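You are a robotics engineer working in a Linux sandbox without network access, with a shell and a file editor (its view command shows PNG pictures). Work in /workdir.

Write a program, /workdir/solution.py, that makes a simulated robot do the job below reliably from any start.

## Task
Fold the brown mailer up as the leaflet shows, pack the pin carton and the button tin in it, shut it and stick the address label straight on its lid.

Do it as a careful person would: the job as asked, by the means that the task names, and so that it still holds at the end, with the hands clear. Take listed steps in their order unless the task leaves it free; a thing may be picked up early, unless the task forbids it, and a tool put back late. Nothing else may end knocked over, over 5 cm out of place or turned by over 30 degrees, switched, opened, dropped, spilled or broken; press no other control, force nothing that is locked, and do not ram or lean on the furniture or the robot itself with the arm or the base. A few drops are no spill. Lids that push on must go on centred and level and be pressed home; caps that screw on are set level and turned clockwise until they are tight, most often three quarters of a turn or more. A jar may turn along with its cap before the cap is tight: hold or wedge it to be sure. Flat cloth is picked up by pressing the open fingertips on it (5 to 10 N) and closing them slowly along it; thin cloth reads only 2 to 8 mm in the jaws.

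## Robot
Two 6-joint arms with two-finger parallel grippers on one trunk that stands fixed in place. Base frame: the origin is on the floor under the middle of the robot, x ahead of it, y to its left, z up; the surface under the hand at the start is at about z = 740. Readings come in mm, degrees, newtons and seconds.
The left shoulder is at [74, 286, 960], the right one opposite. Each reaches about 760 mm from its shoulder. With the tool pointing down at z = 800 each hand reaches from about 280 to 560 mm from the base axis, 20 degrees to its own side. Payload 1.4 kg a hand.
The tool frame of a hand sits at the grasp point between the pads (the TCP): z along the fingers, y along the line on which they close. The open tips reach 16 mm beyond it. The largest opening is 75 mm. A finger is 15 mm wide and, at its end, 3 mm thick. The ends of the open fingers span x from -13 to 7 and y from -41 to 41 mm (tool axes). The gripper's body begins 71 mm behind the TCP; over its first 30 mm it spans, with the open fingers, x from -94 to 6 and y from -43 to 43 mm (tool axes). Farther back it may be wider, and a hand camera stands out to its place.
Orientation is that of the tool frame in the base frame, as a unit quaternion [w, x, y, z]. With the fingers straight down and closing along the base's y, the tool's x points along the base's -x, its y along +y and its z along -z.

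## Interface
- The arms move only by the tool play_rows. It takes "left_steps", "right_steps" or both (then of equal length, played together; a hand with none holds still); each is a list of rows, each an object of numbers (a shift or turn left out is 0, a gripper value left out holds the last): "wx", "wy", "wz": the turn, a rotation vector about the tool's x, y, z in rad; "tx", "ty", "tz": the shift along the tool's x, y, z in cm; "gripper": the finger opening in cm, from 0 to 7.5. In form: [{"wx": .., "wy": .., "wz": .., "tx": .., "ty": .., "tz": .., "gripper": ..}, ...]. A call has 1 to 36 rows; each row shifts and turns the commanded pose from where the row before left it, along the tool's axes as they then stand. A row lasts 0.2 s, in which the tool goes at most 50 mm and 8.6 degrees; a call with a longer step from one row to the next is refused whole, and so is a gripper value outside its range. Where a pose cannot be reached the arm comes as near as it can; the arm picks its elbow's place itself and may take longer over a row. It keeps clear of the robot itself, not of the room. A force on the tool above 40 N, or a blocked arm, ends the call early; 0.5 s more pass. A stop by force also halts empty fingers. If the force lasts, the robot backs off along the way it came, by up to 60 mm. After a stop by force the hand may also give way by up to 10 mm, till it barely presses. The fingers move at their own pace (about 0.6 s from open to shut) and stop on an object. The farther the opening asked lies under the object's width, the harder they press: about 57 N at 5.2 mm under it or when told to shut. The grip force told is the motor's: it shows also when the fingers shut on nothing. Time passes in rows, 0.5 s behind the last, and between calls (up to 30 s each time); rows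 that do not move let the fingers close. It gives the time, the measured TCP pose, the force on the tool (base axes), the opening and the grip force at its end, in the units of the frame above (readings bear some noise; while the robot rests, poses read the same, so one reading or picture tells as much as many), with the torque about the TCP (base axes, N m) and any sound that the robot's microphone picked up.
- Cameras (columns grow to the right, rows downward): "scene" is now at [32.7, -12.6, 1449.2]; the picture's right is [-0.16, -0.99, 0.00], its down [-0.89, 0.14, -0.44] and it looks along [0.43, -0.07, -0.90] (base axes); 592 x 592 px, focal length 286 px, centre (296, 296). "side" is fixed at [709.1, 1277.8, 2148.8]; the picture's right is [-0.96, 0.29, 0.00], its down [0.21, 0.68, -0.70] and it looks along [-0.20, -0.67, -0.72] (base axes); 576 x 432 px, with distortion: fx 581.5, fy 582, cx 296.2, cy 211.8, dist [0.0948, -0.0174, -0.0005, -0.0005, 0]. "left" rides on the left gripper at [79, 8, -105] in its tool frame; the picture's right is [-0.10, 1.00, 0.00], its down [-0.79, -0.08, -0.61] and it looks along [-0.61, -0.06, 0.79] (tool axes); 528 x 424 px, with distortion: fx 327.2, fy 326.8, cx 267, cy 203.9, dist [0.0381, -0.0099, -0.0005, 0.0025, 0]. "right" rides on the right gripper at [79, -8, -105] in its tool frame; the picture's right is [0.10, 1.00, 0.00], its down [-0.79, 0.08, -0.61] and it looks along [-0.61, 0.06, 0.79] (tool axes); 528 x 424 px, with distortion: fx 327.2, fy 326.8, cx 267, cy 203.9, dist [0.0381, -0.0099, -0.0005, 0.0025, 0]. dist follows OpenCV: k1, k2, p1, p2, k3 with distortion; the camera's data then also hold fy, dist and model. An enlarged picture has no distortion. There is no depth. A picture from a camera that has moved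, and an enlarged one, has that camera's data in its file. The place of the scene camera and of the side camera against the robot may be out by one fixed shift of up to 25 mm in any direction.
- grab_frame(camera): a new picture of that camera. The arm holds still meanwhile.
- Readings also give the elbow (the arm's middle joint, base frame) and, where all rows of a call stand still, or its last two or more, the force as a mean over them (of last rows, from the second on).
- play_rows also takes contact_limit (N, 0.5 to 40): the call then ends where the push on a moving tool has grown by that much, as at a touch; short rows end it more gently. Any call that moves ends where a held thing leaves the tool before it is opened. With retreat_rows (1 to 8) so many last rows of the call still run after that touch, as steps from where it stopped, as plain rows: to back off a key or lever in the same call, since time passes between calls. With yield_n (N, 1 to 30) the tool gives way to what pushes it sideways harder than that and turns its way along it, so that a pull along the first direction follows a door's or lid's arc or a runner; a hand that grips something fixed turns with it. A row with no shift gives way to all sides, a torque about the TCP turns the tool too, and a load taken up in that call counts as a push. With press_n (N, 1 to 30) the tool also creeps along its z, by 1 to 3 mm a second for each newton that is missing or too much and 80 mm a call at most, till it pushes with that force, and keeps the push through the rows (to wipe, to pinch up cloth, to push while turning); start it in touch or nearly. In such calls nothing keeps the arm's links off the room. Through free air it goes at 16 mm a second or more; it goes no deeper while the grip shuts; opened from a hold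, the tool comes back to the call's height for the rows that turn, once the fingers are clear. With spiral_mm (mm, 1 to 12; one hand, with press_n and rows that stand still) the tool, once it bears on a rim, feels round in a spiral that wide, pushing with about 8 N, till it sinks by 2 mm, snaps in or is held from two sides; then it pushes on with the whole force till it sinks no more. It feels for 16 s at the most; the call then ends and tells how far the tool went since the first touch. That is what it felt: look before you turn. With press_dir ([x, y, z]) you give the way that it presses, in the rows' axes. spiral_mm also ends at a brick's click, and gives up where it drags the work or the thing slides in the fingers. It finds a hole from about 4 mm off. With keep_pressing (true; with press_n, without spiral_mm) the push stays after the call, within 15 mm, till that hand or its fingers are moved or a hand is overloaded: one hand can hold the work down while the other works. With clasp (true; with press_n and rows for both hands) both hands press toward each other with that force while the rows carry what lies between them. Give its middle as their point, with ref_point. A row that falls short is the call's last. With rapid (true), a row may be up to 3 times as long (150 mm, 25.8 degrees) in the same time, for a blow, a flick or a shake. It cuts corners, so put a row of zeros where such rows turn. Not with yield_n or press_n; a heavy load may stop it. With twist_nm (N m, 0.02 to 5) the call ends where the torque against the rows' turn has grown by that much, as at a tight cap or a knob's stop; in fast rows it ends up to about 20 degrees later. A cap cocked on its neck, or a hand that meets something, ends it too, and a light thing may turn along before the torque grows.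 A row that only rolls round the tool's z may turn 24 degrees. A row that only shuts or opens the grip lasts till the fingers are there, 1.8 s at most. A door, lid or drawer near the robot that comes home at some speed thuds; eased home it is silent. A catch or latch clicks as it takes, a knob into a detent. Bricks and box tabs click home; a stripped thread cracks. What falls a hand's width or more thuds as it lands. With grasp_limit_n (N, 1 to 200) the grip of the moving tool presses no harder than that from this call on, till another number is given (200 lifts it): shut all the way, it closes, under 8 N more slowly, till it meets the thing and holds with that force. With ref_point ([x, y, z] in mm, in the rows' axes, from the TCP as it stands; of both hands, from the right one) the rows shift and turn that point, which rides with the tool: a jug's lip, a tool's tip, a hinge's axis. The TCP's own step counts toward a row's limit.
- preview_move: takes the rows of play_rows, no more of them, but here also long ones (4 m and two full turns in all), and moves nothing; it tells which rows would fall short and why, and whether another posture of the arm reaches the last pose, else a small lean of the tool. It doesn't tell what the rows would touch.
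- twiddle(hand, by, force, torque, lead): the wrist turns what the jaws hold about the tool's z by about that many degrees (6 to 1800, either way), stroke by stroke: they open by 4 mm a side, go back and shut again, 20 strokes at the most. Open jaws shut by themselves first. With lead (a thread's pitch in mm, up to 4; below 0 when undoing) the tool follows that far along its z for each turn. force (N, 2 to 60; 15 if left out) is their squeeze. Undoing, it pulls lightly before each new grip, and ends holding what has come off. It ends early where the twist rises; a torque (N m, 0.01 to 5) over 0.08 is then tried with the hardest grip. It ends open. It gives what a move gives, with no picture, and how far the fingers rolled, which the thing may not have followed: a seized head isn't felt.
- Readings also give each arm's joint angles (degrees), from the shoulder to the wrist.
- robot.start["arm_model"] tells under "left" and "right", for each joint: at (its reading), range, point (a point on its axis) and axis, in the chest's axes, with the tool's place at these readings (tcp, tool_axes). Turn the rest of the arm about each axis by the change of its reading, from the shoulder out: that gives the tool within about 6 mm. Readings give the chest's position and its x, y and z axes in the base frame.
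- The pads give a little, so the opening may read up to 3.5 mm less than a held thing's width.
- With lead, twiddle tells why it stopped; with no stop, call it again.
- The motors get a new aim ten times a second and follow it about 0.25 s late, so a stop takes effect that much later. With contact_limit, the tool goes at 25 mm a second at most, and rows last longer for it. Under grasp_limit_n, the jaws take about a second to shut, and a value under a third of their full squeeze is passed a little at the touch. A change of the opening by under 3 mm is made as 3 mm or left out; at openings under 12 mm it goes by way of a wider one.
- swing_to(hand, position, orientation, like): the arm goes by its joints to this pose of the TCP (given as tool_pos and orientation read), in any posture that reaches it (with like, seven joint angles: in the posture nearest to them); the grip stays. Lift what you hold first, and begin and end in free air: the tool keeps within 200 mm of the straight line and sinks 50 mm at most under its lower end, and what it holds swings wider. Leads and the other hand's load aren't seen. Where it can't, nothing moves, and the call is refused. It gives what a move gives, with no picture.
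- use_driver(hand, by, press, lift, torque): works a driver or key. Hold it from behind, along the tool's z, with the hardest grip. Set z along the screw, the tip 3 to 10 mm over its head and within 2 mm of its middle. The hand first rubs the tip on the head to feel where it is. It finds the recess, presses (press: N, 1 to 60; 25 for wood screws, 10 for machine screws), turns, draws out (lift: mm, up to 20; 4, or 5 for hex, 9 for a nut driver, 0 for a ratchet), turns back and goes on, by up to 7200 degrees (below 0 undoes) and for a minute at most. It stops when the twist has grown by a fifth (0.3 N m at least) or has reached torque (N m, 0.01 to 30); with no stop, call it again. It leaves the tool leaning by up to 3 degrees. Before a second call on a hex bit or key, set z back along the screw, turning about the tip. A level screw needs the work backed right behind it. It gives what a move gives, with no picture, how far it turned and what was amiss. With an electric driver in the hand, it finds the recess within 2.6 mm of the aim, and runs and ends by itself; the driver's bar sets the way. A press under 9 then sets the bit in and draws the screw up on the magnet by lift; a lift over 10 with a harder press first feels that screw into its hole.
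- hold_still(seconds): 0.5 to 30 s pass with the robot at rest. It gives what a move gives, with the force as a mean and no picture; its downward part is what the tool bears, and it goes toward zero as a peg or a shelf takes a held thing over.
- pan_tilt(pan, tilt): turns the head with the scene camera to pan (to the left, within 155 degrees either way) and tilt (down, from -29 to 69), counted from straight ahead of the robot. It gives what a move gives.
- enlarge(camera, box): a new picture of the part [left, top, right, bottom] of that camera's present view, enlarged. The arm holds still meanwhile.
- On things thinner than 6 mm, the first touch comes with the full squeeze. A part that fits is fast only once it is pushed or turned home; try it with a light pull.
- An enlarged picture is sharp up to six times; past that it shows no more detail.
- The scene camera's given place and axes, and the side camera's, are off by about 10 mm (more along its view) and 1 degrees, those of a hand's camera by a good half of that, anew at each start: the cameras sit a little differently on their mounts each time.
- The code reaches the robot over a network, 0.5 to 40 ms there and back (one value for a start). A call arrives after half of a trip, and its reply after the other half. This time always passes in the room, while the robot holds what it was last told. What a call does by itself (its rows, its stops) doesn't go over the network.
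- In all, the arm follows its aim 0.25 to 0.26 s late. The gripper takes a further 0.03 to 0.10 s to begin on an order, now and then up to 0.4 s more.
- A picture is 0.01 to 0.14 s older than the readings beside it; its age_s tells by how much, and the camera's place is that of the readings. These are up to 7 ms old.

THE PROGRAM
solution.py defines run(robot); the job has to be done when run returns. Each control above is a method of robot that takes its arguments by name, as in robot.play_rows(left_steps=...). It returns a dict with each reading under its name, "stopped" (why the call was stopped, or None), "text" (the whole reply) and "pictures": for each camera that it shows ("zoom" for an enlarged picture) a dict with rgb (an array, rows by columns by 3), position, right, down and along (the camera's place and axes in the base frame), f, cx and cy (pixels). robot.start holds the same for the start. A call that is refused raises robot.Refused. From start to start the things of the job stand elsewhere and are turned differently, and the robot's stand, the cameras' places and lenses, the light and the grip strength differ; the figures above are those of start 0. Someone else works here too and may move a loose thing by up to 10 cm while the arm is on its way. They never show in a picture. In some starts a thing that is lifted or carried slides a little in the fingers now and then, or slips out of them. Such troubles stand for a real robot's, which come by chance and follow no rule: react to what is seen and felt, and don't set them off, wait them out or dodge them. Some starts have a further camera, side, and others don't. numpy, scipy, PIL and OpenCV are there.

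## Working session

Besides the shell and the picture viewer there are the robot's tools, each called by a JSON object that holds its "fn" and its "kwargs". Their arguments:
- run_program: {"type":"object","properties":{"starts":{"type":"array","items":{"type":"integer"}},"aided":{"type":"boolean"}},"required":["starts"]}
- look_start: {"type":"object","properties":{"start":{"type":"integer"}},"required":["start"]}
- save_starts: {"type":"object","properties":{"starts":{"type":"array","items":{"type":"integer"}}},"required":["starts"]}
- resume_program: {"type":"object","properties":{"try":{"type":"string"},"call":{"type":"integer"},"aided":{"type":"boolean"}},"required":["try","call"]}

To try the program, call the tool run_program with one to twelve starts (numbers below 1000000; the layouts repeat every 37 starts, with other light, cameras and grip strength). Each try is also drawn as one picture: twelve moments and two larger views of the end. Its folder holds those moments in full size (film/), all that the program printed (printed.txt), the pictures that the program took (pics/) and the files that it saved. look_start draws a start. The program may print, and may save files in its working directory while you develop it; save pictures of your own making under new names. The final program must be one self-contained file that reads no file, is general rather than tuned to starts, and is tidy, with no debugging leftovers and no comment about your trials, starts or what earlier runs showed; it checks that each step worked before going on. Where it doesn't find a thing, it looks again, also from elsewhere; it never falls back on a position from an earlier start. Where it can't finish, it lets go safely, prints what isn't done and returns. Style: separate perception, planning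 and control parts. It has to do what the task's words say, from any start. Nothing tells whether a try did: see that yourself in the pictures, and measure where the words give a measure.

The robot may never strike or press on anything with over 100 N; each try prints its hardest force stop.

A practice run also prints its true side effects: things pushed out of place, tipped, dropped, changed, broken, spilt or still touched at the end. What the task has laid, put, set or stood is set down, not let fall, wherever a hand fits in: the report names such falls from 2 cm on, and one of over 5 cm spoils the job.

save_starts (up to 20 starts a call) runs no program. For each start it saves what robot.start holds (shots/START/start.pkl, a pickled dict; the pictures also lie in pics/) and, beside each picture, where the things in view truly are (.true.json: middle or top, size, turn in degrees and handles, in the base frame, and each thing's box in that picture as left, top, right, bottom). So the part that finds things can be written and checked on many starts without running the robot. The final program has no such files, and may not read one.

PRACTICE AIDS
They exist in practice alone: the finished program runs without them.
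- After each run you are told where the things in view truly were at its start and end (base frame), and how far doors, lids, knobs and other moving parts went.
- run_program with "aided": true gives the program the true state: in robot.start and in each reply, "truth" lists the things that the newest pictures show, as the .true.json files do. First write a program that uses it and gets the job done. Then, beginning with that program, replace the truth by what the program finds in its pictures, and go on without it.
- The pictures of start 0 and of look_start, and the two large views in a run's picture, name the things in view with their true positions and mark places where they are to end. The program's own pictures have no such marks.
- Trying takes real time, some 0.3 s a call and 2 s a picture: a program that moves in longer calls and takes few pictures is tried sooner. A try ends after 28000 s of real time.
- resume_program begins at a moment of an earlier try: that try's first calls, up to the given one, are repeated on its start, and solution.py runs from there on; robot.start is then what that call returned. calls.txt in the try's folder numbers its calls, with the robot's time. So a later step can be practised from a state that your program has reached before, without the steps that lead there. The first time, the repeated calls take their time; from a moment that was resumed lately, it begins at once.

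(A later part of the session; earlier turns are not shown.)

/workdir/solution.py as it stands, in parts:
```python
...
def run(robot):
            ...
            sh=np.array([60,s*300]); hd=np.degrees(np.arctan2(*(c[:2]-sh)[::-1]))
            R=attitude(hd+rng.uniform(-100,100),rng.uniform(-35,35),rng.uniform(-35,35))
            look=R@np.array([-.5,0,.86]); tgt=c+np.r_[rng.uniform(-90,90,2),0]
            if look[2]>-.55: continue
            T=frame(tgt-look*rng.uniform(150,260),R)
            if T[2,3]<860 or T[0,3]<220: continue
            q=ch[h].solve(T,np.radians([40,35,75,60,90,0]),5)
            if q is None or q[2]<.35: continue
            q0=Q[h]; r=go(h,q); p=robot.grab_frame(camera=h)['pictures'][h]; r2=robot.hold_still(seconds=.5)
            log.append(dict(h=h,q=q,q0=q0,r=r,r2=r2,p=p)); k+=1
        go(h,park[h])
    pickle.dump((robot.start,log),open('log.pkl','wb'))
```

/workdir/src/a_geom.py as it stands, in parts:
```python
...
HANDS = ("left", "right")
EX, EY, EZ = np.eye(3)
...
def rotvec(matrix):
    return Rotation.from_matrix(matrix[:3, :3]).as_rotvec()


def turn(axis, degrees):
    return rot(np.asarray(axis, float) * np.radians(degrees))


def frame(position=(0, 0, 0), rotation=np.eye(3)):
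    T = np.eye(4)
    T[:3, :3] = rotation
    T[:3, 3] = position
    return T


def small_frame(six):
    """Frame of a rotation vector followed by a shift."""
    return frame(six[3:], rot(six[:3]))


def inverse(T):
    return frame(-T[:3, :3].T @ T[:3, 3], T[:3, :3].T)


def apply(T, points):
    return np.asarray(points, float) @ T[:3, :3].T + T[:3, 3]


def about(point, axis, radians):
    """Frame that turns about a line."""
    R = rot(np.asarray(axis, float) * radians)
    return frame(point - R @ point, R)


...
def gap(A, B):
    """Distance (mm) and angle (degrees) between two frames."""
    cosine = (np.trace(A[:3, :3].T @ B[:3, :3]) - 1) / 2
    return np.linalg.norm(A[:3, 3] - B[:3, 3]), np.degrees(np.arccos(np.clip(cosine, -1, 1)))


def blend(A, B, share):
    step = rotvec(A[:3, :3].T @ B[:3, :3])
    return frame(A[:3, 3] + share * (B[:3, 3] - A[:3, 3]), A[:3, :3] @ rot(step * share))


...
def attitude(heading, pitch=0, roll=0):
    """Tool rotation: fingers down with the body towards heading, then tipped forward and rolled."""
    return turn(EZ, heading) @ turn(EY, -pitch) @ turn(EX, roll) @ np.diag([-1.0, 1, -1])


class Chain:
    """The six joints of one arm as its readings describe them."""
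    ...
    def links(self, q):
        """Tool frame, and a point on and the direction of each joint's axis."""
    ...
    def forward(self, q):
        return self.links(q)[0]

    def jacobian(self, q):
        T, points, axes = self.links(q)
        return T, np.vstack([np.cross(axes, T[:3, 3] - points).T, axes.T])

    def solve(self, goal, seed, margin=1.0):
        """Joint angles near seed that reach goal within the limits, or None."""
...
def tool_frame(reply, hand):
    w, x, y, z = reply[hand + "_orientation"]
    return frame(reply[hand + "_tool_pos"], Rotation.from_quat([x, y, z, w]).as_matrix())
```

```bash
cd /workdir; cat > src/b_model.py <<'E'


class Arm:
    """One arm: where its tool truly is for given joint readings, as far as that has been measured."""

    PLAY = np.radians([0.09, 0.07, 0.02, 0.03, 0.08, 0.08])
    FLEX = np.radians([0, 0.081, -0.022, 0.313, 0.176, 0])
    WRIST_PLAY = np.radians([0, 0, 0, 0.15, 0, 0])
    GAIN = np.radians([0.12, -0.28, 0.07, 0.1, -0.21, 0.03])
    MIDDLE = np.radians([40, 35, 75, 60, 90, 0])
    LEAN = about(np.array([0, 0, 1000.0]), EY, np.radians(-0.8))

    def __init__(self, start, hand):
        self.hand = hand
        self.side = 1 if hand == "left" else -1
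        self.chain = Chain(start, hand)
        self.offsets, self.mount_error, self.shift = np.zeros(6), np.zeros(6), np.zeros(3)
        self.q = self.chain.zero.copy()
        self.aim = self.q.copy()
        self.way = np.zeros(6)
        self.opening = start[hand + "_gripper_width"]

    def strained(self, q, way=0):
        """Joint angles behind the gears: the readings with their play and the sag under the arm's weight."""
        T, points, axes = self.chain.links(q)
        centres = np.vstack([(points[1:4] + points[2:5]) / 2, points[5], apply(T, [-40, 0, -90])])
        weights = np.triu(np.ones((6, 5)), -1) * np.array([1.47, 0.98, 0.47, 0.4, 0.7]) * 9.81e-3
        levers = weights @ centres - weights.sum(1)[:, None] * points
        load = levers[:, 0] * axes[:, 1] - levers[:, 1] * axes[:, 0]
        return (q - self.PLAY * way + self.FLEX * load + self.WRIST_PLAY * np.tanh(load / 0.05)
                + self.GAIN * (q - self.MIDDLE))

    def pose_at(self, q, way=0):
        return frame(self.shift) @ self.LEAN @ self.chain.forward(self.strained(q, way) + self.offsets)

    @property
    def pose(self):
        return self.pose_at(self.q, self.way)

    @property
    def aimed(self):
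        return self.pose_at(self.aim)

    def reach(self, goal, seed, margin=1.5):
        """Joint readings near seed at which the tool is truly at goal, or None."""
        local = inverse(frame(self.shift) @ self.LEAN) @ goal
        strain = self.strained(seed) - seed + self.offsets
        q = self.chain.solve(local, seed + strain, -6)
        if q is None:
            return None
        q = q - self.offsets
        q = 2 * q - self.strained(q)
        slack = np.minimum(q - self.chain.low, self.chain.high - q)
        return q if slack.min() > np.radians(margin) else None


# --------------------------------------------------------------------------- the things of the job

TABLE = 740.0
CARD = 2.8


def mirrored(half):
    return half + [(-x, y) for x, y in reversed(half)]


def blank_panels():
    """The flat blank, x to its right and y to its back: name -> (parent, point on the crease, outward, outline)."""
    panels = {
        "base": (None, (0, 0), (0, 1), mirrored([(93.3, -54), (93.3, 54)])),
        "front": ("base", (0, -54), (0, -1),
                  mirrored([(3, -101), (8, -104), (11, -111.6), (89.9, -111.6), (89.9, -54)])),
        "back": ("base", (0, 54), (0, 1), mirrored([(89.9, 54), (89.9, 112)])),
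        "lid": ("back", (0, 112), (0, 1), mirrored([(82.3, 112), (82.3, 216.6)])),
        "tuck": ("lid", (0, 216.6), (0, 1),
                 mirrored([(77.5, 216.6), (77.5, 247), (75.7, 256), (70.5, 263.5), (63, 267.5), (55, 268.7)])),
    }
    ear = [(89.9, 57.6), (137, 57.6), (140.3, 61), (140.3, 95), (115, 108.7), (89.9, 110.2)]
    for letter, s in (("R", 1), ("L", -1)):
        sided = {
            "outer": ("base", (93.3, 0), [(93.3, -55.6), (151.2, -55.6), (151.2, 55.6), (93.3, 55.6)]),
            "top": ("outer" + letter, (151.2, 0), [(151.2, -51.5), (158.1, -51.3), (158.1, 51.3), (151.2, 51.5)]),
            "inner": ("top" + letter, (158.1, 0), [(158.1, -51.3), (215.2, -49), (215.2, 49), (158.1, 51.3)]),
            "back_ear": ("back", (89.9, 83), ear),
            "front_ear": ("front", (89.9, -83), [(x, -y) for x, y in reversed(ear)]),
            "wing": ("lid", (82.3, 164), [(82.3, 115.5), (92, 117.1), (100, 121.1), (108, 127.3), (118, 138.6),
                                          (131.4, 158), (131.4, 193.3), (82.3, 210.6)]),
        }
        for name, (parent, (x, y), outline) in sided.items():
            panels[name + letter] = (parent, (s * x, y), (s, 0), [(s * a, b) for a, b in outline][::s])
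    return {name: (parent, np.r_[point, 0.0], np.r_[outward, 0.0], np.c_[outline, np.zeros(len(outline))])
            for name, (parent, point, outward, outline) in panels.items()}


PANELS = blank_panels()


class Mailer:
    """Where the mailer's base lies and how far each crease is folded (degrees)."""

    def __init__(self, x, y, yaw, **folds):
        self.values = {"x": x, "y": y, "yaw": yaw, **{name: 0.0 for name in PANELS}, **folds}

    def __getitem__(self, name):
        return self.values[name]

    def but(self, **changes):
        return Mailer(**{**self.values, **changes})

    @property
    def base(self):
        return frame([self["x"], self["y"], TABLE + CARD / 2], turn(EZ, self["yaw"]))

    def placed(self, name):
        """Frame that takes a panel's points from the flat blank to where they are now."""
        parent, point, outward, _ = PANELS[name]
        if parent is None:
            return self.base
        return self.placed(parent) @ about(point, [outward[1], -outward[0], 0], np.radians(self[name]))

    def crease(self, name):
        """Frame on a panel's crease: x along it, y out over the panel, z off the panel's inner face."""
        _, point, outward, _ = PANELS[name]
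        return self.placed(name) @ frame(point, np.c_[[outward[1], -outward[0], 0], outward, EZ])
E
cat > src/e_control.py <<'E'


# --------------------------------------------------------------------------- control

class Trouble(Exception):
    """A step could not be done."""


class Motion:
    """Plays joint paths as rows, allowing for the joints' friction, and keeps the arms' state up to date."""

    DRAG = np.radians([0.04, 0.18, 0.1, 0.42, 0.5, 0.55])

    def __init__(self, robot):
        self.robot = robot
        self.arms = {hand: Arm(robot.start, hand) for hand in HANDS}
        self.command = {hand: tool_frame(robot.start, hand) for hand in HANDS}
        self.bias = {hand: np.zeros(6) for hand in HANDS}
        self.lead = {hand: np.zeros(6) for hand in HANDS}
        self.reply = robot.start

    def read(self, reply):
        self.reply = reply
        for hand, arm in self.arms.items():
            rough = np.radians(reply[hand + "_joint angles"])[Chain.USED]
            q = arm.chain.solve(tool_frame(reply, hand), rough, -5)
            q = rough if q is None or np.abs(q - rough).max() > 0.01 else (q + rough) / 2
            arm.way = np.clip(arm.way + (q - arm.q) / np.radians(0.2), -1, 1)
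            arm.q, arm.opening = q, reply[hand + "_gripper_width"]

    def rebase(self, arm):
        """After a stop the robot's command lies where the tool is."""
        self.command[arm.hand] = tool_frame(self.reply, arm.hand)
        self.bias[arm.hand], self.lead[arm.hand] = np.zeros(6), np.zeros(6)
        arm.aim = arm.q.copy()

    def row(self, arm, q, opening):
        hand = arm.hand
        self.lead[hand] = np.clip(self.lead[hand] + 2 * (q - arm.aim), -self.DRAG, self.DRAG)
        limit = np.radians(0.3)
        goal = arm.chain.forward(np.clip(q + self.lead[hand] + self.bias[hand],
                                         arm.chain.low + limit, arm.chain.high - limit))
        step = inverse(self.command[hand]) @ goal
        self.command[hand], arm.aim = goal, np.array(q)
        row = dict(zip(("wx", "wy", "wz", "tx", "ty", "tz"), map(float, np.r_[rotvec(step), step[:3, 3] / 10])))
        if opening is not None:
            row["gripper"] = float(np.clip(opening / 10, 0, 7.5))
        return row

    def play(self, paths, openings=None, rest=0, **options):
        """Play one joint vector a row for each arm in paths; False if the robot stopped early."""
        openings = openings or {}
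        count = max(len(path) for path in paths.values()) + rest
        paths = {arm: list(path) + [path[-1] if len(path) else arm.aim] * (count - len(path))
                 for arm, path in paths.items()}
        size = int(np.ceil(count / np.ceil(count / 36)))
        for first in range(0, count, size):
            rows = {arm.hand + "_steps": [self.row(arm, q, openings.get(arm)) for q in path[first:first + size]]
                    for arm, path in paths.items()}
            self.read(self.robot.play_rows(**rows, **options))
            if self.reply["stopped"] or "short" in self.reply["text"]:
                for arm in paths:
                    self.rebase(arm)
                return False
        return True

    def settle(self, *arms, within=0.8, tries=3):
        """Trim the commands of arms that stand in free air until their tools are where they were sent."""
        for _ in range(tries):
            off = [arm for arm in arms if gap(arm.pose, arm.aimed)[0] > within]
            if not off:
                return
            for arm in off:
                J = arm.chain.jacobian(arm.q)[1][:3, :3]
                miss = arm.aimed[:3, 3] - arm.pose[:3, 3]
                trim = np.linalg.solve(J.T @ J + 400 * np.eye(3), J.T @ miss)
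                self.bias[arm.hand][:3] = np.clip(self.bias[arm.hand][:3] + trim, -0.04, 0.04)
                lead = self.lead[arm.hand]
                lead[:3] = np.clip(lead[:3] + trim, -self.DRAG[:3], self.DRAG[:3])
            self.play({arm: [] for arm in off}, rest=2)


def sweep(arm, start, end, mm=40, degrees=7):
    """Rows of a straight move in joint space."""
    count = 1
    while True:
        path = [start + (end - start) * i / count for i in range(count + 1)]
        frames = [arm.chain.forward(q) for q in path]
        worst = max(max(gap(a, b)[0] / mm, gap(a, b)[1] / degrees) for a, b in zip(frames, frames[1:]))
        if worst <= 1:
            return path[1:]
        count = max(count + 1, int(count * worst))


def line(arm, goals, mm=15, degrees=6, start=None):
    """Rows that take the tool straight from goal to goal, or None if the arm cannot follow."""
    q = arm.aim if start is None else start
    here, path = arm.pose_at(q), []
    for goal in goals:
        far, angle = gap(here, goal)
        count = int(max(1, np.ceil(far / mm), np.ceil(angle / degrees)))
        for i in range(1, count + 1):
            following = arm.reach(blend(here, goal, i / count), q)
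            if following is None or np.abs(following - q).max() > 0.5:
                return None
            q = following
            path.append(q)
        here = goal
    return path
E
cat > exp/h.py <<'E'

import pickle,time,re
np.set_printoptions(suppress=True,linewidth=200)
CAL={1:([0.07,-0.01,0.36,3.23,0.05,-3.15,-0.43,0.37,0.23,6.5,1.9,3.8,26.9,-3.3,-2.],[0.01,-0.08,0.41,-1.35,-0.31,3.97,0.36,-0.06,0.21,-3.8,6.7,-0.1,9.3,-6.3,-0.1]),
9:([-0.15,0.01,-0.08,-1.3,-0.35,-0.18,0.01,0.24,0.24,-1.8,-2.9,-1.9,8.,-1.4,-0.5],[-0.79,-0.17,0.67,-0.85,-2.54,0.03,-0.2,-0.32,-0.17,-3.2,0.5,8.5,13.6,-4.9,-0.6]),
28:([0.46,0.14,-0.11,-2.08,-0.43,1.72,0.28,-0.09,-0.14,0.1,-2.5,1.3,7.5,4.9,0.8],[-0.04,-0.21,0.01,1.6,0.8,-2.35,-0.62,0.2,-0.08,5.2,-1.,-1.2,19.,2.5,-3.8])}
NM={'front wall':'front','back wall':'back','lid':'lid','tuck flap':'tuck'}
for a,b in (('left','L'),('right','R')):
    NM.update({a+' outer wall':'outer'+b,a+' wall top':'top'+b,a+' inner wall':'inner'+b,a+' back ear':'back_ear'+b,a+' front ear':'front_ear'+b,a+' lid wing':'wing'+b})
TIP=np.array([2,0,15.])
class Dev:
    def __init__(s,robot,start,state=None):
        s.robot=robot; s.mo=Motion(robot); s.L,s.R=s.mo.arms.values(); s.ims=[]; s.ang={}
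        for a,c in zip((s.L,s.R),CAL[start]):
            a.offsets=np.radians(c[:6]); a.mount_error=np.r_[np.radians(c[6:9]),c[9:12]]; a.shift=np.array(c[12:]); a.LEAN=small_frame(np.radians([-.12,-.8,-.12,0,0,0]))
        if state:
            for a,v in zip((s.L,s.R),state):
                v=np.array(v);a.aim=v[:6];s.mo.bias[a.hand]=v[6:12];s.mo.lead[a.hand]=v[12:18];s.mo.command[a.hand]=small_frame(v[18:])
        s.truth(robot.start)
    def truth(s,r=None):
        r=r or s.mo.reply; s.seen={}
        for t in r['truth']:
            if t['name']=='brown mailer': s.b=t
            elif t['name'][13:] in NM: s.seen[NM[t['name'][13:]]]=t['now']
        s.ang.update(s.seen); s.m=Mailer(*s.b['centre'][:2],s.b['yaw'],**s.ang); return s.m
    def say(s,tag,arms=()):
        s.truth(); r=s.mo.reply
        o=f"{tag} t={r['time_s']:.0f} B={[int(v) for v in s.b['centre']]},{s.b['yaw']:.0f},{s.b['tilt']} "+' '.join(f'{k}={v:.0f}' for k,v in sorted(s.seen.items()) if abs(v)>.5)
        for a in arms: o+=f" |{a.hand[0]} tip={apply(inverse(s.m.base)@a.pose,TIP).round(1)} e={(s.m.base[:3,:3].T@(apply(a.pose,TIP)-apply(a.aimed,TIP))).round(1)} w={a.opening}"
        ex=[l for l in r['text'].split('\n') if not re.match(r'(left_|right_|time_s|chest|head|left joints|right joints|truth)',l)]
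        print(o,ex or '',r['stopped'] or '')
    def T(s,p,R,tip=TIP,B=None):
        B=s.m.base if B is None else B
        return B@frame(np.array(p)-R@tip,R)
    def go(s,a,T,g=None,tag=None):
        q=a.reach(T,a.aim)
        if q is None: q=a.reach(T,a.MIDDLE)
        assert q is not None,'unreach'
        s.mo.play({a:sweep(a,a.aim,q)},{a:g},rest=1)
        if tag: s.say(tag,[a])
    def ln(s,a,Ts,mm=10,g=None,tag=None,rest=1,deg=6,**o):
        p=line(a,Ts,mm,deg); assert p is not None,'unreach line'
        s.mo.play({a:p},{a:g},rest=rest,**o)
        if tag: s.say(tag,[a])
    def pic(s,tag,cams=('scene','side'),c=None,rad=230):
        c=apply(s.m.base,[0,30,40]) if c is None else c
        for cam in cams:
            if cam in HANDS: im=s.robot.grab_frame(camera=cam)['pictures'][cam]['rgb']
            else:
                p=s.cams[cam] if hasattr(s,'cams') else None
                if p is None:
                    s.cams={k:s.robot.start['pictures'].get(k) or s.robot.grab_frame(camera=k)['pictures'][k] for k in ('scene','side')}; p=s.cams[cam]
                d=c-p['position'];z=d@p['along'];u=d@p['right']/z*p['f']+p['cx'];v=d@p['down']/z*p['f']+p['cy'];w=rad/z*p['f']
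                im=s.robot.enlarge(camera=cam,box=[int(u-w),int(v-w*.75),int(u+w),int(v+w*.75)])['pictures']['zoom']['rgb']
            im=cv2.cvtColor(im,cv2.COLOR_RGB2BGR);h=im.shape[0];k=int(im.shape[1]*.75);im=cv2.resize(im[(h-k)//2:(h+k)//2],(480,360),interpolation=cv2.INTER_AREA)
            cv2.putText(im,tag,(3,14),0,.5,(0,255,255),1);s.ims.append(im)
    def done(s):
        if s.ims:
            n=3 if len(s.ims)<=9 else 4
            ims=s.ims+[0*s.ims[0]]*(-len(s.ims)%n);cv2.imwrite('m.png',np.vstack([np.hstack(ims[i:i+n]) for i in range(0,len(ims),n)]))
        open('state.txt','w').write('STATE='+repr([np.r_[a.aim,s.mo.bias[a.hand],s.mo.lead[a.hand],rotvec(s.mo.command[a.hand]),s.mo.command[a.hand][:3,3]].tolist() for a in (s.L,s.R)])+'\n')
STATE=None
def run(robot):
    d=Dev(robot,START,STATE); t0=time.time()
    try: main(d,d.L,d.R)
    except Exception:
        import traceback; print(traceback.format_exc()[-900:])
    d.done(); print('real',time.time()-t0)
E
cat > exp/e3.py <<'E'
START=28
def main(d,L,R):
    # box frame: x = robot's right, y = away from the robot
    RL=attitude(30,20)
    d.go(L,d.T([-20,0,80],RL),0); d.go(R,d.T([240,0,100],attitude(100,20)),0)
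    d.ln(L,[d.T([20,0,12],RL)]); d.mo.settle(L); d.say('L',[L])
    for z in (6,3,0,-3,-6,-10,-14): d.ln(L,[d.T([20,0,z],RL)],3,tag=f'z{z}'); print(d.mo.reply['left_ft_force'])
    RR=turn(EY,45)@attitude(90,20)
    d.go(R,d.T([230,0,30],RR)); d.ln(R,[d.T([230,0,10],RR)]); d.mo.settle(R); d.say('R',[R])
    for z in (6,4,2,0,-2,-4): d.ln(R,[d.T([230,0,z],RR)],3,tag=f'z{z}')
    d.pic('at',('scene','side','right'))
    B=d.m.base
    for x in (222,216,212,208,204,200,195,190): d.ln(R,[d.T([x,0,-2],RR,B=B)],2,tag=f'x{x}')
    d.pic('push',('scene','side','right'))
    for z in (4,10,16,22): d.ln(R,[d.T([190,0,z],RR,B=B)],2,tag=f'z{z}')
    d.pic('lift',('scene','side','right'))
E
cat > mk.sh <<'E'
#!/bin/bash
# mk.sh exp/file [run with state]
cd /workdir; cat src/a_geom.py src/b_model.py src/e_control.py exp/h.py ${2:+runs/$2/state.txt} $1 > solution.py; python3 -m py_compile solution.py
E
chmod +x mk.sh; ./mk.sh exp/e3.py
```

```text
(no output)
```

{"fn": "run_program", "kwargs": {"starts": [28], "aided": true}}

```text
start 28: the program ran to its end; ended at 44 s after 44 calls; force stops 0; side effects: pc box is still touched; picture: runs/006_start28/film.png
truly, at the start (base frame, mm): brown mailer middle [403.0, -1.0, 741.0], turned -98.0 degrees; pin carton middle [676.0, 223.0, 748.0], turned -140.0 degrees; brown mailer inside top [406.0, -2.0, 743.0], turned -98.0 degrees; button tin middle [388.0, 336.0, 748.0], turned 18.0 degrees; address label middle [608.0, -337.0, 815.0], turned -78.0 degrees; brown mailer right front ear middle [307.0, -103.0, 741.0], turned to -0.0 degrees (shut 90.0, open 0.0); brown mailer left front ear middle [337.0, 122.0, 741.0], turned to -0.0 degrees (shut 90.0, open 0.0); brown mailer right outer wall middle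 [386.0, -123.0, 741.0], turned to -0.0 degrees (shut 90.0, open 0.0); brown mailer left wall top middle [423.0, 152.0, 741.0], turned to 0.0 degrees (shut 90.0, open 0.0); brown mailer left inner wall middle [427.0, 184.0, 741.0], turned to 0.0 degrees (shut 90.0, open 0.0); brown mailer left outer wall middle [419.0, 120.0, 741.0], turned to -0.0 degrees (shut 90.0, open 0.0); brown mailer right wall top middle [382.0, -155.0, 741.0], turned to 0.0 degrees (shut 90.0, open 0.0); brown mailer front wall middle [321.0, 10.0, 741.0], turned to -0.0 degrees (shut 90.0, open 0.0); brown mailer right inner wall middle [378.0, -186.0, 741.0], turned to 0.0 degrees (shut 90.0, open 0.0); brown mailer right back ear middle [468.0, -125.0, 741.0], turned to 0.0 degrees (shut 90.0, open 0.0); brown mailer left back ear middle [498.0, 101.0, 741.0], turned to 0.0 degrees (shut 90.0, open 0.0)
truly, at the end (base frame, mm): brown mailer middle [409.0, 12.0, 741.0], turned -96.0 degrees; pin carton middle [676.0, 223.0, 748.0], turned -140.0 degrees; brown mailer inside top [413.0, 11.0, 743.0], turned -96.0 degrees; button tin middle [388.0, 336.0, 748.0], turned 18.0 degrees; address label middle [608.0, -337.0, 815.0], turned -78.0 degrees; brown mailer right inner wall middle [390.0, -174.0, 742.0], turned to -0.0 degrees (shut 90.0, open 0.0); brown mailer right wall top middle [393.0, -142.0, 742.0], turned to -0.0 degrees (shut 90.0, open 0.0); brown mailer front wall middle [326.0, 20.0, 742.0], turned to 0.1 degrees (shut 90.0, open 0.0); brown mailer back wall middle [491.0, 4.0, 741.0], turned to -0.0 degrees (shut 90.0, open 0.0); brown mailer right outer wall middle [397.0, -110.0, 742.0], turned to 0.0 degrees (shut 90.0, open 0.0); brown mailer right front ear middle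 [316.0, -93.0, 742.0], turned to 0.0 degrees (shut 90.0, open 0.0); brown mailer right back ear middle [479.0, -109.0, 742.0], turned to 0.1 degrees (shut 90.0, open 0.0); brown mailer left outer wall middle [421.0, 134.0, 742.0], turned to 0.1 degrees (shut 90.0, open 0.0); brown mailer left front ear middle [338.0, 133.0, 742.0], turned to 0.0 degrees (shut 90.0, open 0.0); brown mailer left back ear middle [501.0, 117.0, 742.0], turned to 0.0 degrees (shut 90.0, open 0.0); brown mailer lid middle [572.0, -4.0, 741.0], turned to 0.0 degrees (shut 90.0, open 0.0)
truly, parts that move: brown mailer right front ear turns from 90 (shut) to 0 (open) degrees: -0 at the start, -0 to -0 on the way, 0 at the end; brown mailer left front ear turns from 90 (shut) to 0 (open) degrees: -0 at the start, -0 to -0 on the way, 0 at the end; brown mailer right outer wall turns from 90 (shut) to 0 (open) degrees: -0 at the start, -0 to 0.1 on the way, 0 at the end; brown mailer left wall top turns from 90 (shut) to 0 (open) degrees: 0 at the start, 0 to 0 on the way, 0 at the end; brown mailer left inner wall turns from 90 (shut) to 0 (open) degrees: 0 at the start, 0 to 0 on the way, 0 at the end; brown mailer left outer wall turns from 90 (shut) to 0 (open) degrees: -0 at the start, -0 to 0.1 on the way, 0.1 at the end; brown mailer right wall top turns from 90 (shut) to 0 (open) degrees: 0 at the start, 0 to 0.1 on the way, -0 at the end; brown mailer front wall turns from 90 (shut) to 0 (open) degrees: -0 at the start, -0 to 0.1 on the way, 0.1 at the end
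L t=10 B=[403, -1, 741],-98,0  |l tip=[19.7 -0.2 11.6] e=[-0.3 -0.2 -0.4] w=0.0  
z6 t=11 B=[403, -1, 741],-98,0  |l tip=[19.9 -0.8  7.9] e=[-0.  -0.8  1.9] w=0.0  
[-0.4, 0.0, 2.6]
z3 t=12 B=[403, -1, 741],-98,0  |l tip=[19.7 -1.3  5.9] e=[-0.3 -1.2  2.9] w=0.0  
[-0.5, 0.8, 2.6]
z0 t=13 B=[403, -1, 741],-98,0  |l tip=[19.2 -1.2  3.5] e=[-0.8 -1.2  3.5] w=0.0  
[-1.1, 1.0, 2.5]
z-3 t=14 B=[403, -1, 741],-98,0  |l tip=[19.3 -1.1  3.3] e=[-0.7 -1.1  6.3] w=0.0  
[-0.7, 0.7, 6.8]
z-6 t=14 B=[403, -1, 741],-98,0  |l tip=[18.9 -1.6  2.2] e=[-1.1 -1.5  8.2] w=0.0  
[-0.4, 1.7, 12.6]
z-10 t=16 B=[403, -1, 741],-98,0  |l tip=[18.6 -1.9  1.2] e=[-1.4 -1.9 11.2] w=0.0  
[-2.8, 2.6, 18.8]
z-14 t=17 B=[403, -1, 741],-98,0  |l tip=[18.9 -2.4 -0.1] e=[-1.  -2.4 14. ] w=0.0  
[-6.2, 6.5, 27.5]
R t=22 B=[403, -1, 741],-98,0  |r tip=[229.6  -0.4   9.9] e=[-0.4 -0.4 -0.1] w=0.0  
z6 t=23 B=[403, -1, 741],-98,0  |r tip=[229.7  -2.4   6.5] e=[-0.3 -2.3  0.5] w=0.0  
z4 t=24 B=[403, -1, 741],-98,0  |r tip=[229.7  -1.9   4.4] e=[-0.3 -1.9  0.4] w=0.0  
z2 t=25 B=[403, -1, 741],-98,0  |r tip=[229.7  -1.9   2.8] e=[-0.3 -1.9  0.8] w=0.0  
z0 t=26 B=[403, -1, 741],-98,0  |r tip=[229.7  -1.2   1.6] e=[-0.3 -1.2  1.6] w=0.0  
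z-2 t=27 B=[403, -1, 741],-98,0  |r tip=[228.8  -1.7   1.2] e=[-1.2 -1.7  3.2] w=0.0  
z-4 t=28 B=[403, -1, 741],-98,0  |r tip=[227.4  -1.7   0.9] e=[-2.6 -1.7  4.9] w=0.0  
x222 t=29 B=[403, -1, 741],-98,0  |r tip=[221.5   0.1   1.2] e=[-0.5  0.2  3.2] w=0.0  
x216 t=31 B=[403, -1, 741],-98,0  |r tip=[217.1   1.    1.1] e=[1.1 1.1 3.1] w=0.0  
x212 t=32 B=[403, -1, 741],-98,0  |r tip=[215.6   0.4   0.6] e=[3.6 0.4 2.6] w=0.0  
x208 t=33 B=[403, 0, 741],-98,0  |r tip=[215.4  12.2   0.7] e=[ 6.4 12.1  2.7] w=0.0  
x204 t=34 B=[404, 1, 741],-97,0  |r tip=[215.7  12.9   0.7] e=[ 9.7 17.3  2.7] w=0.0  
x200 t=35 B=[405, 3, 741],-97,0  |r tip=[214.8  14.3   1. ] e=[10.6 19.4  3. ] w=0.0  
x195 t=36 B=[407, 8, 741],-96,0  |r tip=[215.2  12.    1.1] e=[11.  21.9  3.1] w=0.0  
x190 t=38 B=[409, 12, 741],-96,0  |r tip=[215.   11.4   1.3] e=[11.6 22.6  3.4] w=0.0  
z4 t=39 B=[409, 12, 741],-96,0  |r tip=[215.5   3.    1.8] e=[12.  14.3 -2.2] w=0.0  
z10 t=41 B=[409, 12, 741],-96,0  |r tip=[215.6  -3.1   2.1] e=[12.2  8.2 -7.8] w=0.0  
z16 t=42 B=[409, 12, 741],-96,0  |r tip=[205.4 -12.1  14.1] e=[ 1.9 -0.8 -1.9] w=0.0  
z22 t=44 B=[409, 12, 741],-96,0  |r tip=[205.5 -12.3  20. ] e=[ 2.1 -1.  -2. ] w=0.0  
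real 74.4622528553009
```

View /workdir/runs/006_start28/m.png

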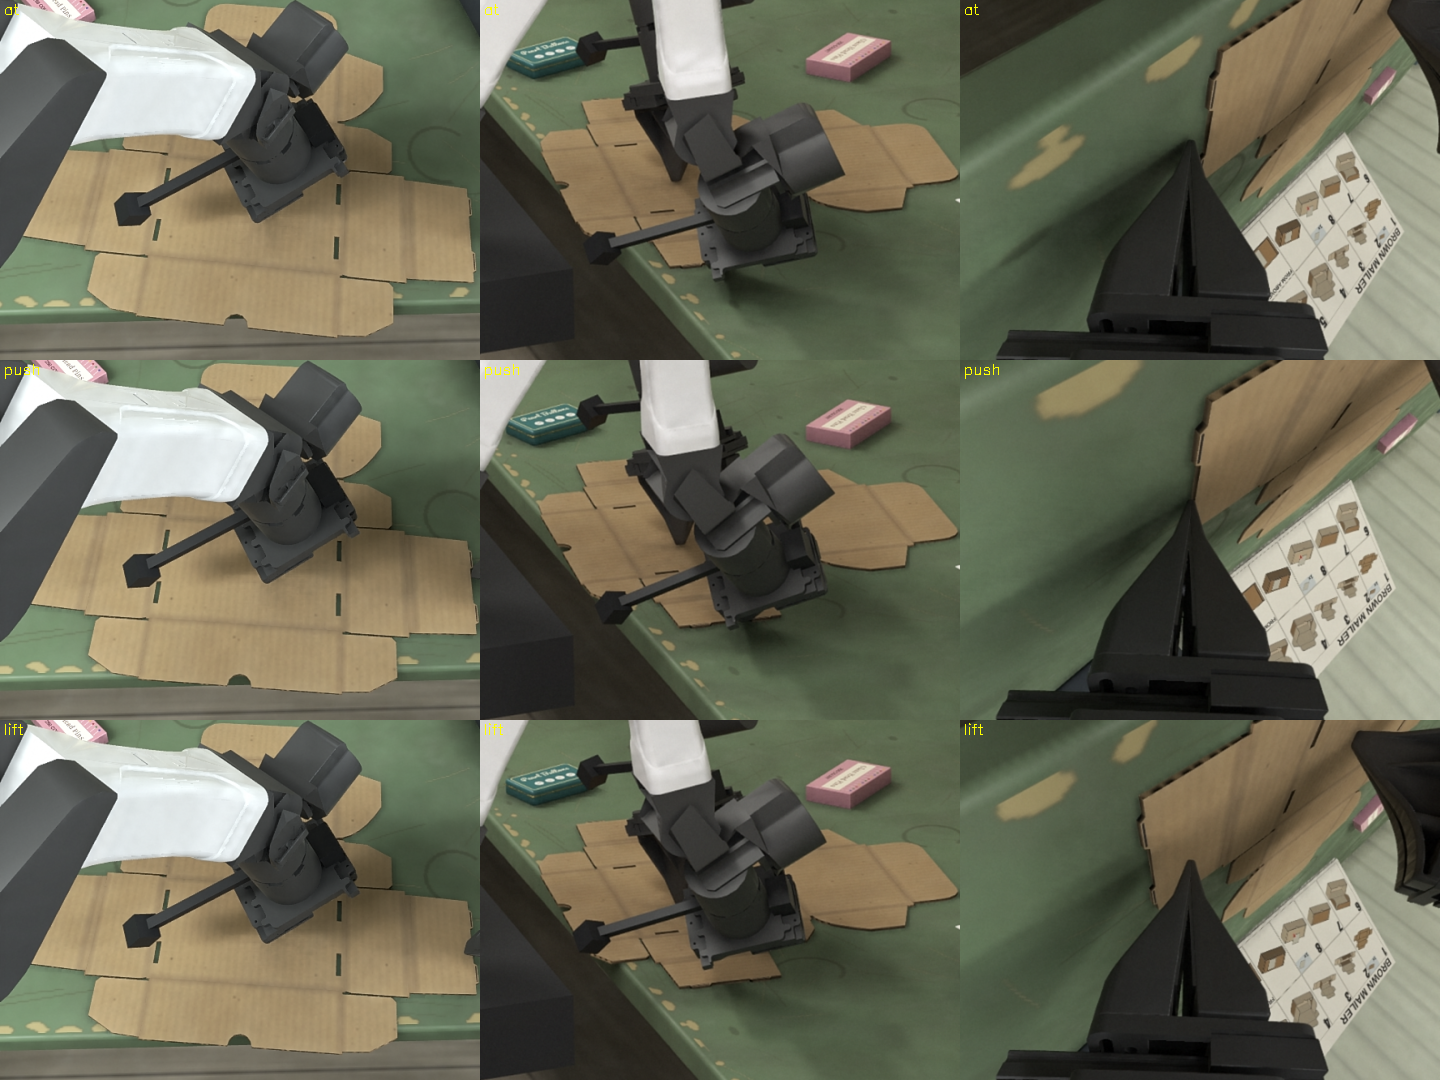

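```bash
cd /workdir; python3 - <<'E'
s=open('exp/h.py').read()
s=s.replace('''w={a.opening}"''','''F={(s.m.base[:3,:3].T@r[a.hand+'_ft_force']).round(0)} w={a.opening}"''')
open('exp/h.py','w').write(s)
E
cat > exp/e3.py <<'E'
START=28
def main(d,L,R):
    RL=attitude(30,10)
    d.go(L,d.T([-20,0,80],RL),0); d.go(R,d.T([240,0,100],attitude(100,20)),0)
    d.ln(L,[d.T([0,0,12],RL)]); d.mo.settle(L); d.ln(L,[d.T([0,0,-5],RL)],3,tag='hold')
    RR=turn(EY,12)@attitude(90,12)
    d.go(R,d.T([225,0,30],RR)); d.ln(R,[d.T([225,0,8],RR)]); d.mo.settle(R)
    for z in (3,1,-1): d.ln(R,[d.T([225,0,z],RR)],3,tag=f'z{z}')
    B=d.m.base
    for x in (216,208): d.ln(R,[d.T([x,0,-.5],RR,B=B)],3,tag=f'x{x}')
    for z in (3,8,16,28): d.ln(R,[d.T([206-z*.3,0,z],RR,B=B)],3,tag=f'z{z}')
    d.pic('lift',('side','right'))
    def arc(a,r,h=4): a=np.radians(a); return [93.3+r*np.cos(a)+h*np.sin(a),0,r*np.sin(a)-h*np.cos(a)]
    if d.m['outerR']+d.m['innerR']+d.m['topR']<5: return
    d.ln(R,[d.T(arc(25,105),turn(EY,35)@attitude(90,12),B=B)],5,tag='25')
    d.ln(R,[d.T(arc(45,95),turn(EY,48)@attitude(90,12),B=B)],5,tag='45')
    d.pic('45',('side','right'))
    d.ln(R,[d.T(arc(10,110),turn(EY,55)@attitude(90,12),B=B)],8,tag='rel')
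    d.mo.play({R:[]},rest=15); d.say('wait',[L])
    d.pic('rel',('side','right'))
E
./mk.sh exp/e3.py
```

```text
(no output)
```

{"fn": "run_program", "kwargs": {"starts": [28], "aided": true}}

```text
start 28: the program ran to its end; ended at 26 s after 21 calls; force stops 0; side effects: pc box is still touched; picture: runs/007_start28/film.png
truly, at the start (base frame, mm): brown mailer middle [403.0, -1.0, 741.0], turned -98.0 degrees; pin carton middle [676.0, 223.0, 748.0], turned -140.0 degrees; brown mailer inside top [406.0, -2.0, 743.0], turned -98.0 degrees; button tin middle [388.0, 336.0, 748.0], turned 18.0 degrees; address label middle [608.0, -337.0, 815.0], turned -78.0 degrees; brown mailer right front ear middle [307.0, -103.0, 741.0], turned to -0.0 degrees (shut 90.0, open 0.0); brown mailer left front ear middle [337.0, 122.0, 741.0], turned to -0.0 degrees (shut 90.0, open 0.0); brown mailer right outer wall middle [386.0, -123.0, 741.0], turned to -0.0 degrees (shut 90.0, open 0.0); brown mailer left wall top middle [423.0, 152.0, 741.0], turned to 0.0 degrees (shut 90.0, open 0.0); brown mailer left inner wall middle [427.0, 184.0, 741.0], turned to 0.0 degrees (shut 90.0, open 0.0); brown mailer left outer wall middle [419.0, 120.0, 741.0], turned to -0.0 degrees (shut 90.0, open 0.0); brown mailer right wall top middle [382.0, -155.0, 741.0], turned to 0.0 degrees (shut 90.0, open 0.0); brown mailer front wall middle [321.0, 10.0, 741.0], turned to -0.0 degrees (shut 90.0, open 0.0); brown mailer right inner wall middle [378.0, -186.0, 741.0], turned to 0.0 degrees (shut 90.0, open 0.0); brown mailer right back ear middle [468.0, -125.0, 741.0], turned to 0.0 degrees (shut 90.0, open 0.0); brown mailer left back ear middle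 [498.0, 101.0, 741.0], turned to 0.0 degrees (shut 90.0, open 0.0)
truly, at the end (base frame, mm): brown mailer middle [403.0, -1.0, 741.0], turned -98.0 degrees; pin carton middle [676.0, 223.0, 748.0], turned -140.0 degrees; brown mailer inside top [407.0, -1.0, 743.0], turned -98.0 degrees; button tin middle [388.0, 336.0, 748.0], turned 18.0 degrees; address label middle [608.0, -337.0, 815.0], turned -78.0 degrees; brown mailer right inner wall middle [378.0, -186.0, 743.0], turned to 1.2 degrees (shut 90.0, open 0.0); brown mailer right wall top middle [382.0, -154.0, 742.0], turned to 1.2 degrees (shut 90.0, open 0.0); brown mailer front wall middle [321.0, 10.0, 742.0], turned to 0.0 degrees (shut 90.0, open 0.0); brown mailer back wall middle [485.0, -12.0, 741.0], turned to -0.0 degrees (shut 90.0, open 0.0); brown mailer right outer wall middle [386.0, -122.0, 742.0], turned to 0.3 degrees (shut 90.0, open 0.0); brown mailer left outer wall middle [419.0, 120.0, 742.0], turned to 0.0 degrees (shut 90.0, open 0.0); brown mailer right front ear middle [307.0, -103.0, 742.0], turned to 0.0 degrees (shut 90.0, open 0.0); brown mailer right back ear middle [468.0, -124.0, 742.0], turned to 0.0 degrees (shut 90.0, open 0.0); brown mailer left front ear middle [337.0, 122.0, 742.0], turned to 0.0 degrees (shut 90.0, open 0.0); brown mailer left back ear middle [499.0, 101.0, 742.0], turned to 0.0 degrees (shut 90.0, open 0.0); brown mailer left wall top middle [423.0, 153.0, 742.0], turned to 0.0 degrees (shut 90.0, open 0.0)
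truly, parts that move: brown mailer right front ear turns from 90 (shut) to 0 (open) degrees: -0 at the start, -0 to -0 on the way, 0 at the end; brown mailer left front ear turns from 90 (shut) to 0 (open) degrees: -0 at the start, -0 to -0 on the way, 0 at the end; brown mailer right outer wall turns from 90 (shut) to 0 (open) degrees: -0 at the start, -0 to 0.7 on the way, 0.3 at the end; brown mailer left wall top turns from 90 (shut) to 0 (open) degrees: 0 at the start, 0 to 0 on the way, 0 at the end; brown mailer left inner wall turns from 90 (shut) to 0 (open) degrees: 0 at the start, 0 to 0 on the way, 0 at the end; brown mailer left outer wall turns from 90 (shut) to 0 (open) degrees: -0 at the start, -0 to -0 on the way, 0 at the end; brown mailer right wall top turns from 90 (shut) to 0 (open) degrees: 0 at the start, 0 to 1.2 on the way, 1.2 at the end; brown mailer front wall turns from 90 (shut) to 0 (open) degrees: -0 at the start, -0 to -0 on the way, 0 at the end
hold t=12 B=[403, -1, 741],-98,0  |l tip=[ 1.5 -0.8  2.1] e=[ 1.5 -0.8  7.1] F=[-3. -3.  7.] w=0.0  
z3 t=16 B=[403, -1, 741],-98,0  |r tip=[224.6  -1.1   2.5] e=[-0.4 -1.1 -0.5] F=[ 1. -3.  2.] w=0.0  
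z1 t=17 B=[403, -1, 741],-98,0  |r tip=[225.   -1.7   0.9] e=[-0.  -1.7 -0.1] F=[ 3. -4.  6.] w=0.0  
z-1 t=18 B=[403, -1, 741],-98,0  |r tip=[224.8  -2.2   0.2] e=[-0.2 -2.1  1.2] F=[ 3. -4. 13.] w=0.0  
x216 t=20 B=[403, -1, 741],-98,0  |r tip=[223.4  -2.2   0.6] e=[ 7.4 -2.1  1.1] F=[ 7. -2. 14.] w=0.0  
x208 t=21 B=[403, -1, 741],-98,0  |r tip=[222.8  -2.7  -0.1] e=[14.8 -2.7  0.4] F=[10. -3. 21.] w=0.0  
z3 t=22 B=[403, -1, 741],-98,0  |r tip=[222.6  -2.6   0.6] e=[17.5 -2.5 -2.4] F=[ 8. -0.  8.] w=0.0  
z8 t=23 B=[403, -1, 741],-98,0 outerR=1 |r tip=[215.   -2.2   3.7] e=[11.4 -2.2 -4.3] F=[ 5.  0. -4.] w=0.0  
z16 t=25 B=[403, -1, 741],-98,0 innerR=1 topR=1 |r tip=[206.3  -4.2  12.5] e=[ 5.  -4.1 -3.5] F=[-0.  1. -3.] w=0.0  
z28 t=26 B=[403, -1, 741],-98,0 innerR=1 topR=1 |r tip=[201.    0.7  26.1] e=[ 3.4  0.8 -1.9] F=[ 1. -0. -3.] w=0.0  
real 40.259727001190186
```

```bash
cd /workdir; cat > exp/e4.py <<'E'
START=28
def main(d,L,R):
    I=np.eye(4); tip=np.array([7,0,16.])
    # look at right fingers with the left camera
    d.go(R,d.T([400,-60,800],attitude(0,0),B=I),0)
    d.go(L,d.T([380,90,830],attitude(-90,50),B=I),75)
    P=[]
    for hd,g in ((0,0),(90,0),(90,40)):
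        d.go(R,d.T([400,-60,800],attitude(hd,0),B=I),g); d.mo.play({R:[]},rest=3)
        p=d.robot.enlarge(camera='left',box=[130,20,400,236])['pictures']['zoom']; P.append((p,L.pose,R.pose,tool_frame(d.mo.reply,'left'),L.mount_error))
    pickle.dump(P,open('log.pkl','wb'))
    d.go(L,d.T([300,300,950],attitude(0,0),B=I),75)
    for hd,pt,rl in ((0,0,0),(0,15,0),(0,30,0),(0,40,0),(90,-15,0),(90,-30,0),(90,-40,0),(0,0,20),(0,0,40),(0,0,55),(0,20,55),(0,20,65)):
        Ro=turn(EZ,hd)@turn(EX,rl)@attitude(0,pt)
        try: d.go(R,d.T([380,-330,775],Ro,tip,I),0)
        except AssertionError: print('skip',hd,pt,rl);continue
        d.ln(R,[d.T([380,-330,750],Ro,tip,I)]);d.mo.settle(R);o=[]
        for z in (744,741,738,735):
            d.ln(R,[d.T([380,-330,z],Ro,tip,I)]); f=d.mo.reply['right_ft_force'][2]; o.append((round(float(apply(R.pose,tip)[2]-740),1),f))
            if f>18: break
        print(hd,pt,rl,o); d.ln(R,[d.T([380,-330,785],Ro,tip,I)])
    for hd,y in ((0,-250),(90,-250),(140,-180)):
        Ro=attitude(hd,0);o=[]
        d.go(R,d.T([230,y,790],Ro,tip,I),0)
        for dep in (2,6,12,20,30,40,50,60):
            x0=255-(dep*1.2 if hd==0 else dep*.5)-(10 if hd==0 else 0)
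            d.ln(R,[d.T([x0-10,y,R.aimed[2,3]-16],Ro,tip,I),d.T([x0-10,y,740-dep],Ro,tip,I)],20)
            for x in np.arange(x0+10,330,12):
                d.ln(R,[d.T([x,y,740-dep],Ro,tip,I)],12,rest=1)
                if x-apply(R.pose,tip)[0]>8: break
            T=R.pose; o.append(apply(inverse(T),[280,y,740]).round(1).tolist())
        print(hd,o); d.ln(R,[d.T([x0-10,y,740-dep],Ro,tip,I),d.T([x0-10,y,790],Ro,tip,I)],20)
E
./mk.sh exp/e4.py
```

```text
(no output)
```

{"fn": "run_program", "kwargs": {"starts": [28], "aided": true}}

```text
start 28: the program ran to its end; ended at 258 s after 226 calls; force stops 1, the hardest at 50 N; side effects: none; picture: runs/008_start28/film.png
truly, at the start (base frame, mm): brown mailer middle [403.0, -1.0, 741.0], turned -98.0 degrees; pin carton middle [676.0, 223.0, 748.0], turned -140.0 degrees; brown mailer inside top [406.0, -2.0, 743.0], turned -98.0 degrees; button tin middle [388.0, 336.0, 748.0], turned 18.0 degrees; address label middle [608.0, -337.0, 815.0], turned -78.0 degrees; brown mailer right front ear middle [307.0, -103.0, 741.0], turned to -0.0 degrees (shut 90.0, open 0.0); brown mailer left front ear middle [337.0, 122.0, 741.0], turned to -0.0 degrees (shut 90.0, open 0.0); brown mailer right outer wall middle [386.0, -123.0, 741.0], turned to -0.0 degrees (shut 90.0, open 0.0); brown mailer left wall top middle [423.0, 152.0, 741.0], turned to 0.0 degrees (shut 90.0, open 0.0); brown mailer left inner wall middle [427.0, 184.0, 741.0], turned to 0.0 degrees (shut 90.0, open 0.0); brown mailer left outer wall middle [419.0, 120.0, 741.0], turned to -0.0 degrees (shut 90.0, open 0.0); brown mailer right wall top middle [382.0, -155.0, 741.0], turned to 0.0 degrees (shut 90.0,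 open 0.0); brown mailer front wall middle [321.0, 10.0, 741.0], turned to -0.0 degrees (shut 90.0, open 0.0); brown mailer right inner wall middle [378.0, -186.0, 741.0], turned to 0.0 degrees (shut 90.0, open 0.0); brown mailer right back ear middle [468.0, -125.0, 741.0], turned to 0.0 degrees (shut 90.0, open 0.0); brown mailer left back ear middle [498.0, 101.0, 741.0], turned to 0.0 degrees (shut 90.0, open 0.0)
truly, at the end (base frame, mm): brown mailer middle [403.0, -1.0, 742.0], turned -98.0 degrees; pin carton middle [676.0, 223.0, 748.0], turned -140.0 degrees; brown mailer inside top [406.0, -2.0, 743.0], turned -98.0 degrees; button tin middle [388.0, 336.0, 748.0], turned 18.0 degrees; address label middle [608.0, -337.0, 815.0], turned -78.0 degrees; brown mailer right front ear middle [307.0, -103.0, 742.0], turned to -0.0 degrees (shut 90.0, open 0.0); brown mailer right inner wall middle [378.0, -186.0, 742.0], turned to 0.0 degrees (shut 90.0, open 0.0); brown mailer right wall top middle [382.0, -155.0, 742.0], turned to -0.0 degrees (shut 90.0, open 0.0); brown mailer right outer wall middle [386.0, -123.0, 742.0], turned to 0.0 degrees (shut 90.0, open 0.0); brown mailer front wall middle [321.0, 10.0, 742.0], turned to -0.0 degrees (shut 90.0, open 0.0); brown mailer right back ear middle [468.0, -125.0, 741.0], turned to -0.0 degrees (shut 90.0, open 0.0); brown mailer left inner wall middle [427.0, 184.0, 742.0], turned to -0.0 degrees (shut 90.0, open 0.0); brown mailer left front ear middle [337.0, 122.0, 742.0], turned to 0.0 degrees (shut 90.0, open 0.0); brown mailer left wall top middle [423.0, 152.0, 742.0], turned to -0.0 degrees (shut 90.0, open 0.0); brown mailer left outer wall middle [419.0, 120.0, 742.0], turned to 0.0 degrees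 (shut 90.0, open 0.0); brown mailer back wall middle [485.0, -12.0, 741.0], turned to 0.0 degrees (shut 90.0, open 0.0)
truly, parts that move: brown mailer right front ear turns from 90 (shut) to 0 (open) degrees: -0 at the start, -0 to -0 on the way, -0 at the end; brown mailer left front ear turns from 90 (shut) to 0 (open) degrees: -0 at the start, -0 to -0 on the way, 0 at the end; brown mailer right outer wall turns from 90 (shut) to 0 (open) degrees: -0 at the start, -0 to -0 on the way, 0 at the end; brown mailer left wall top turns from 90 (shut) to 0 (open) degrees: 0 at the start, 0 to 0 on the way, -0 at the end; brown mailer left inner wall turns from 90 (shut) to 0 (open) degrees: 0 at the start, 0 to 0 on the way, -0 at the end; brown mailer left outer wall turns from 90 (shut) to 0 (open) degrees: -0 at the start, -0 to -0 on the way, 0 at the end; brown mailer right wall top turns from 90 (shut) to 0 (open) degrees: 0 at the start, 0 to 0 on the way, -0 at the end; brown mailer front wall turns from 90 (shut) to 0 (open) degrees: -0 at the start, -0 to -0 on the way, -0 at the end
0 0 0 [(3.7, 1.6), (0.5, 1.3), (-0.0, 8.3), (-0.7, 13.7)]
0 15 0 [(4.9, 1.7), (1.6, 1.2), (-0.2, 5.7), (-1.0, 16.5)]
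0 30 0 [(3.4, 2.2), (0.3, 5.0), (-0.8, 19.0)]
0 40 0 [(4.2, 3.4), (2.0, 2.2), (-0.3, 11.3), (-0.3, 8.5)]
90 -15 0 [(5.8, 2.4), (4.0, 4.0), (3.4, 9.4), (2.6, 18.4)]
90 -30 0 [(6.8, 5.9), (6.6, 10.0), (6.1, 14.2), (5.8, 16.6)]
90 -40 0 [(17.7, 35.5)]
0 0 20 [(6.4, 2.4), (2.6, 1.7), (1.0, 4.1), (0.4, 10.2)]
0 0 40 [(5.3, 3.3), (2.2, 5.0), (2.0, 5.6), (1.5, 11.3)]
0 0 55 [(5.2, 2.5), (3.1, 3.5), (2.8, 5.6), (2.7, 6.0)]
0 20 55 [(5.7, 2.5), (3.2, 3.0), (2.5, 4.4), (1.8, 7.6)]
0 20 65 [(3.5, 2.7), (3.3, 5.4), (3.8, 10.2), (4.3, 13.3)]
0 [[-40.3, 0.5, 17.4], [-44.0, -0.6, 16.4], [-44.4, -0.5, 16.3], [-46.4, -0.2, 16.1], [-48.5, -0.6, 16.5], [-48.5, -0.6, 16.5], [-48.5, -0.6, 16.5], [-48.5, -0.6, 16.5]]
90 [[5.9, 25.7, 15.9], [7.3, 25.1, 13.3], [8.2, 23.2, 5.7], [7.2, 21.9, -1.4], [6.5, 19.5, -10.9], [5.9, 15.9, -19.9], [5.9, 11.1, -31.2], [5.6, 7.5, -40.7]]
140 [[14.6, -53.8, 67.6], [14.6, -53.8, 67.6], [14.6, -53.8, 67.6], [14.6, -53.8, 67.6], [14.6, -53.8, 67.6], [14.6, -53.8, 67.6], [14.6, -53.8, 67.6], [14.6, -53.8, 67.6]]
real 178.80163598060608
```

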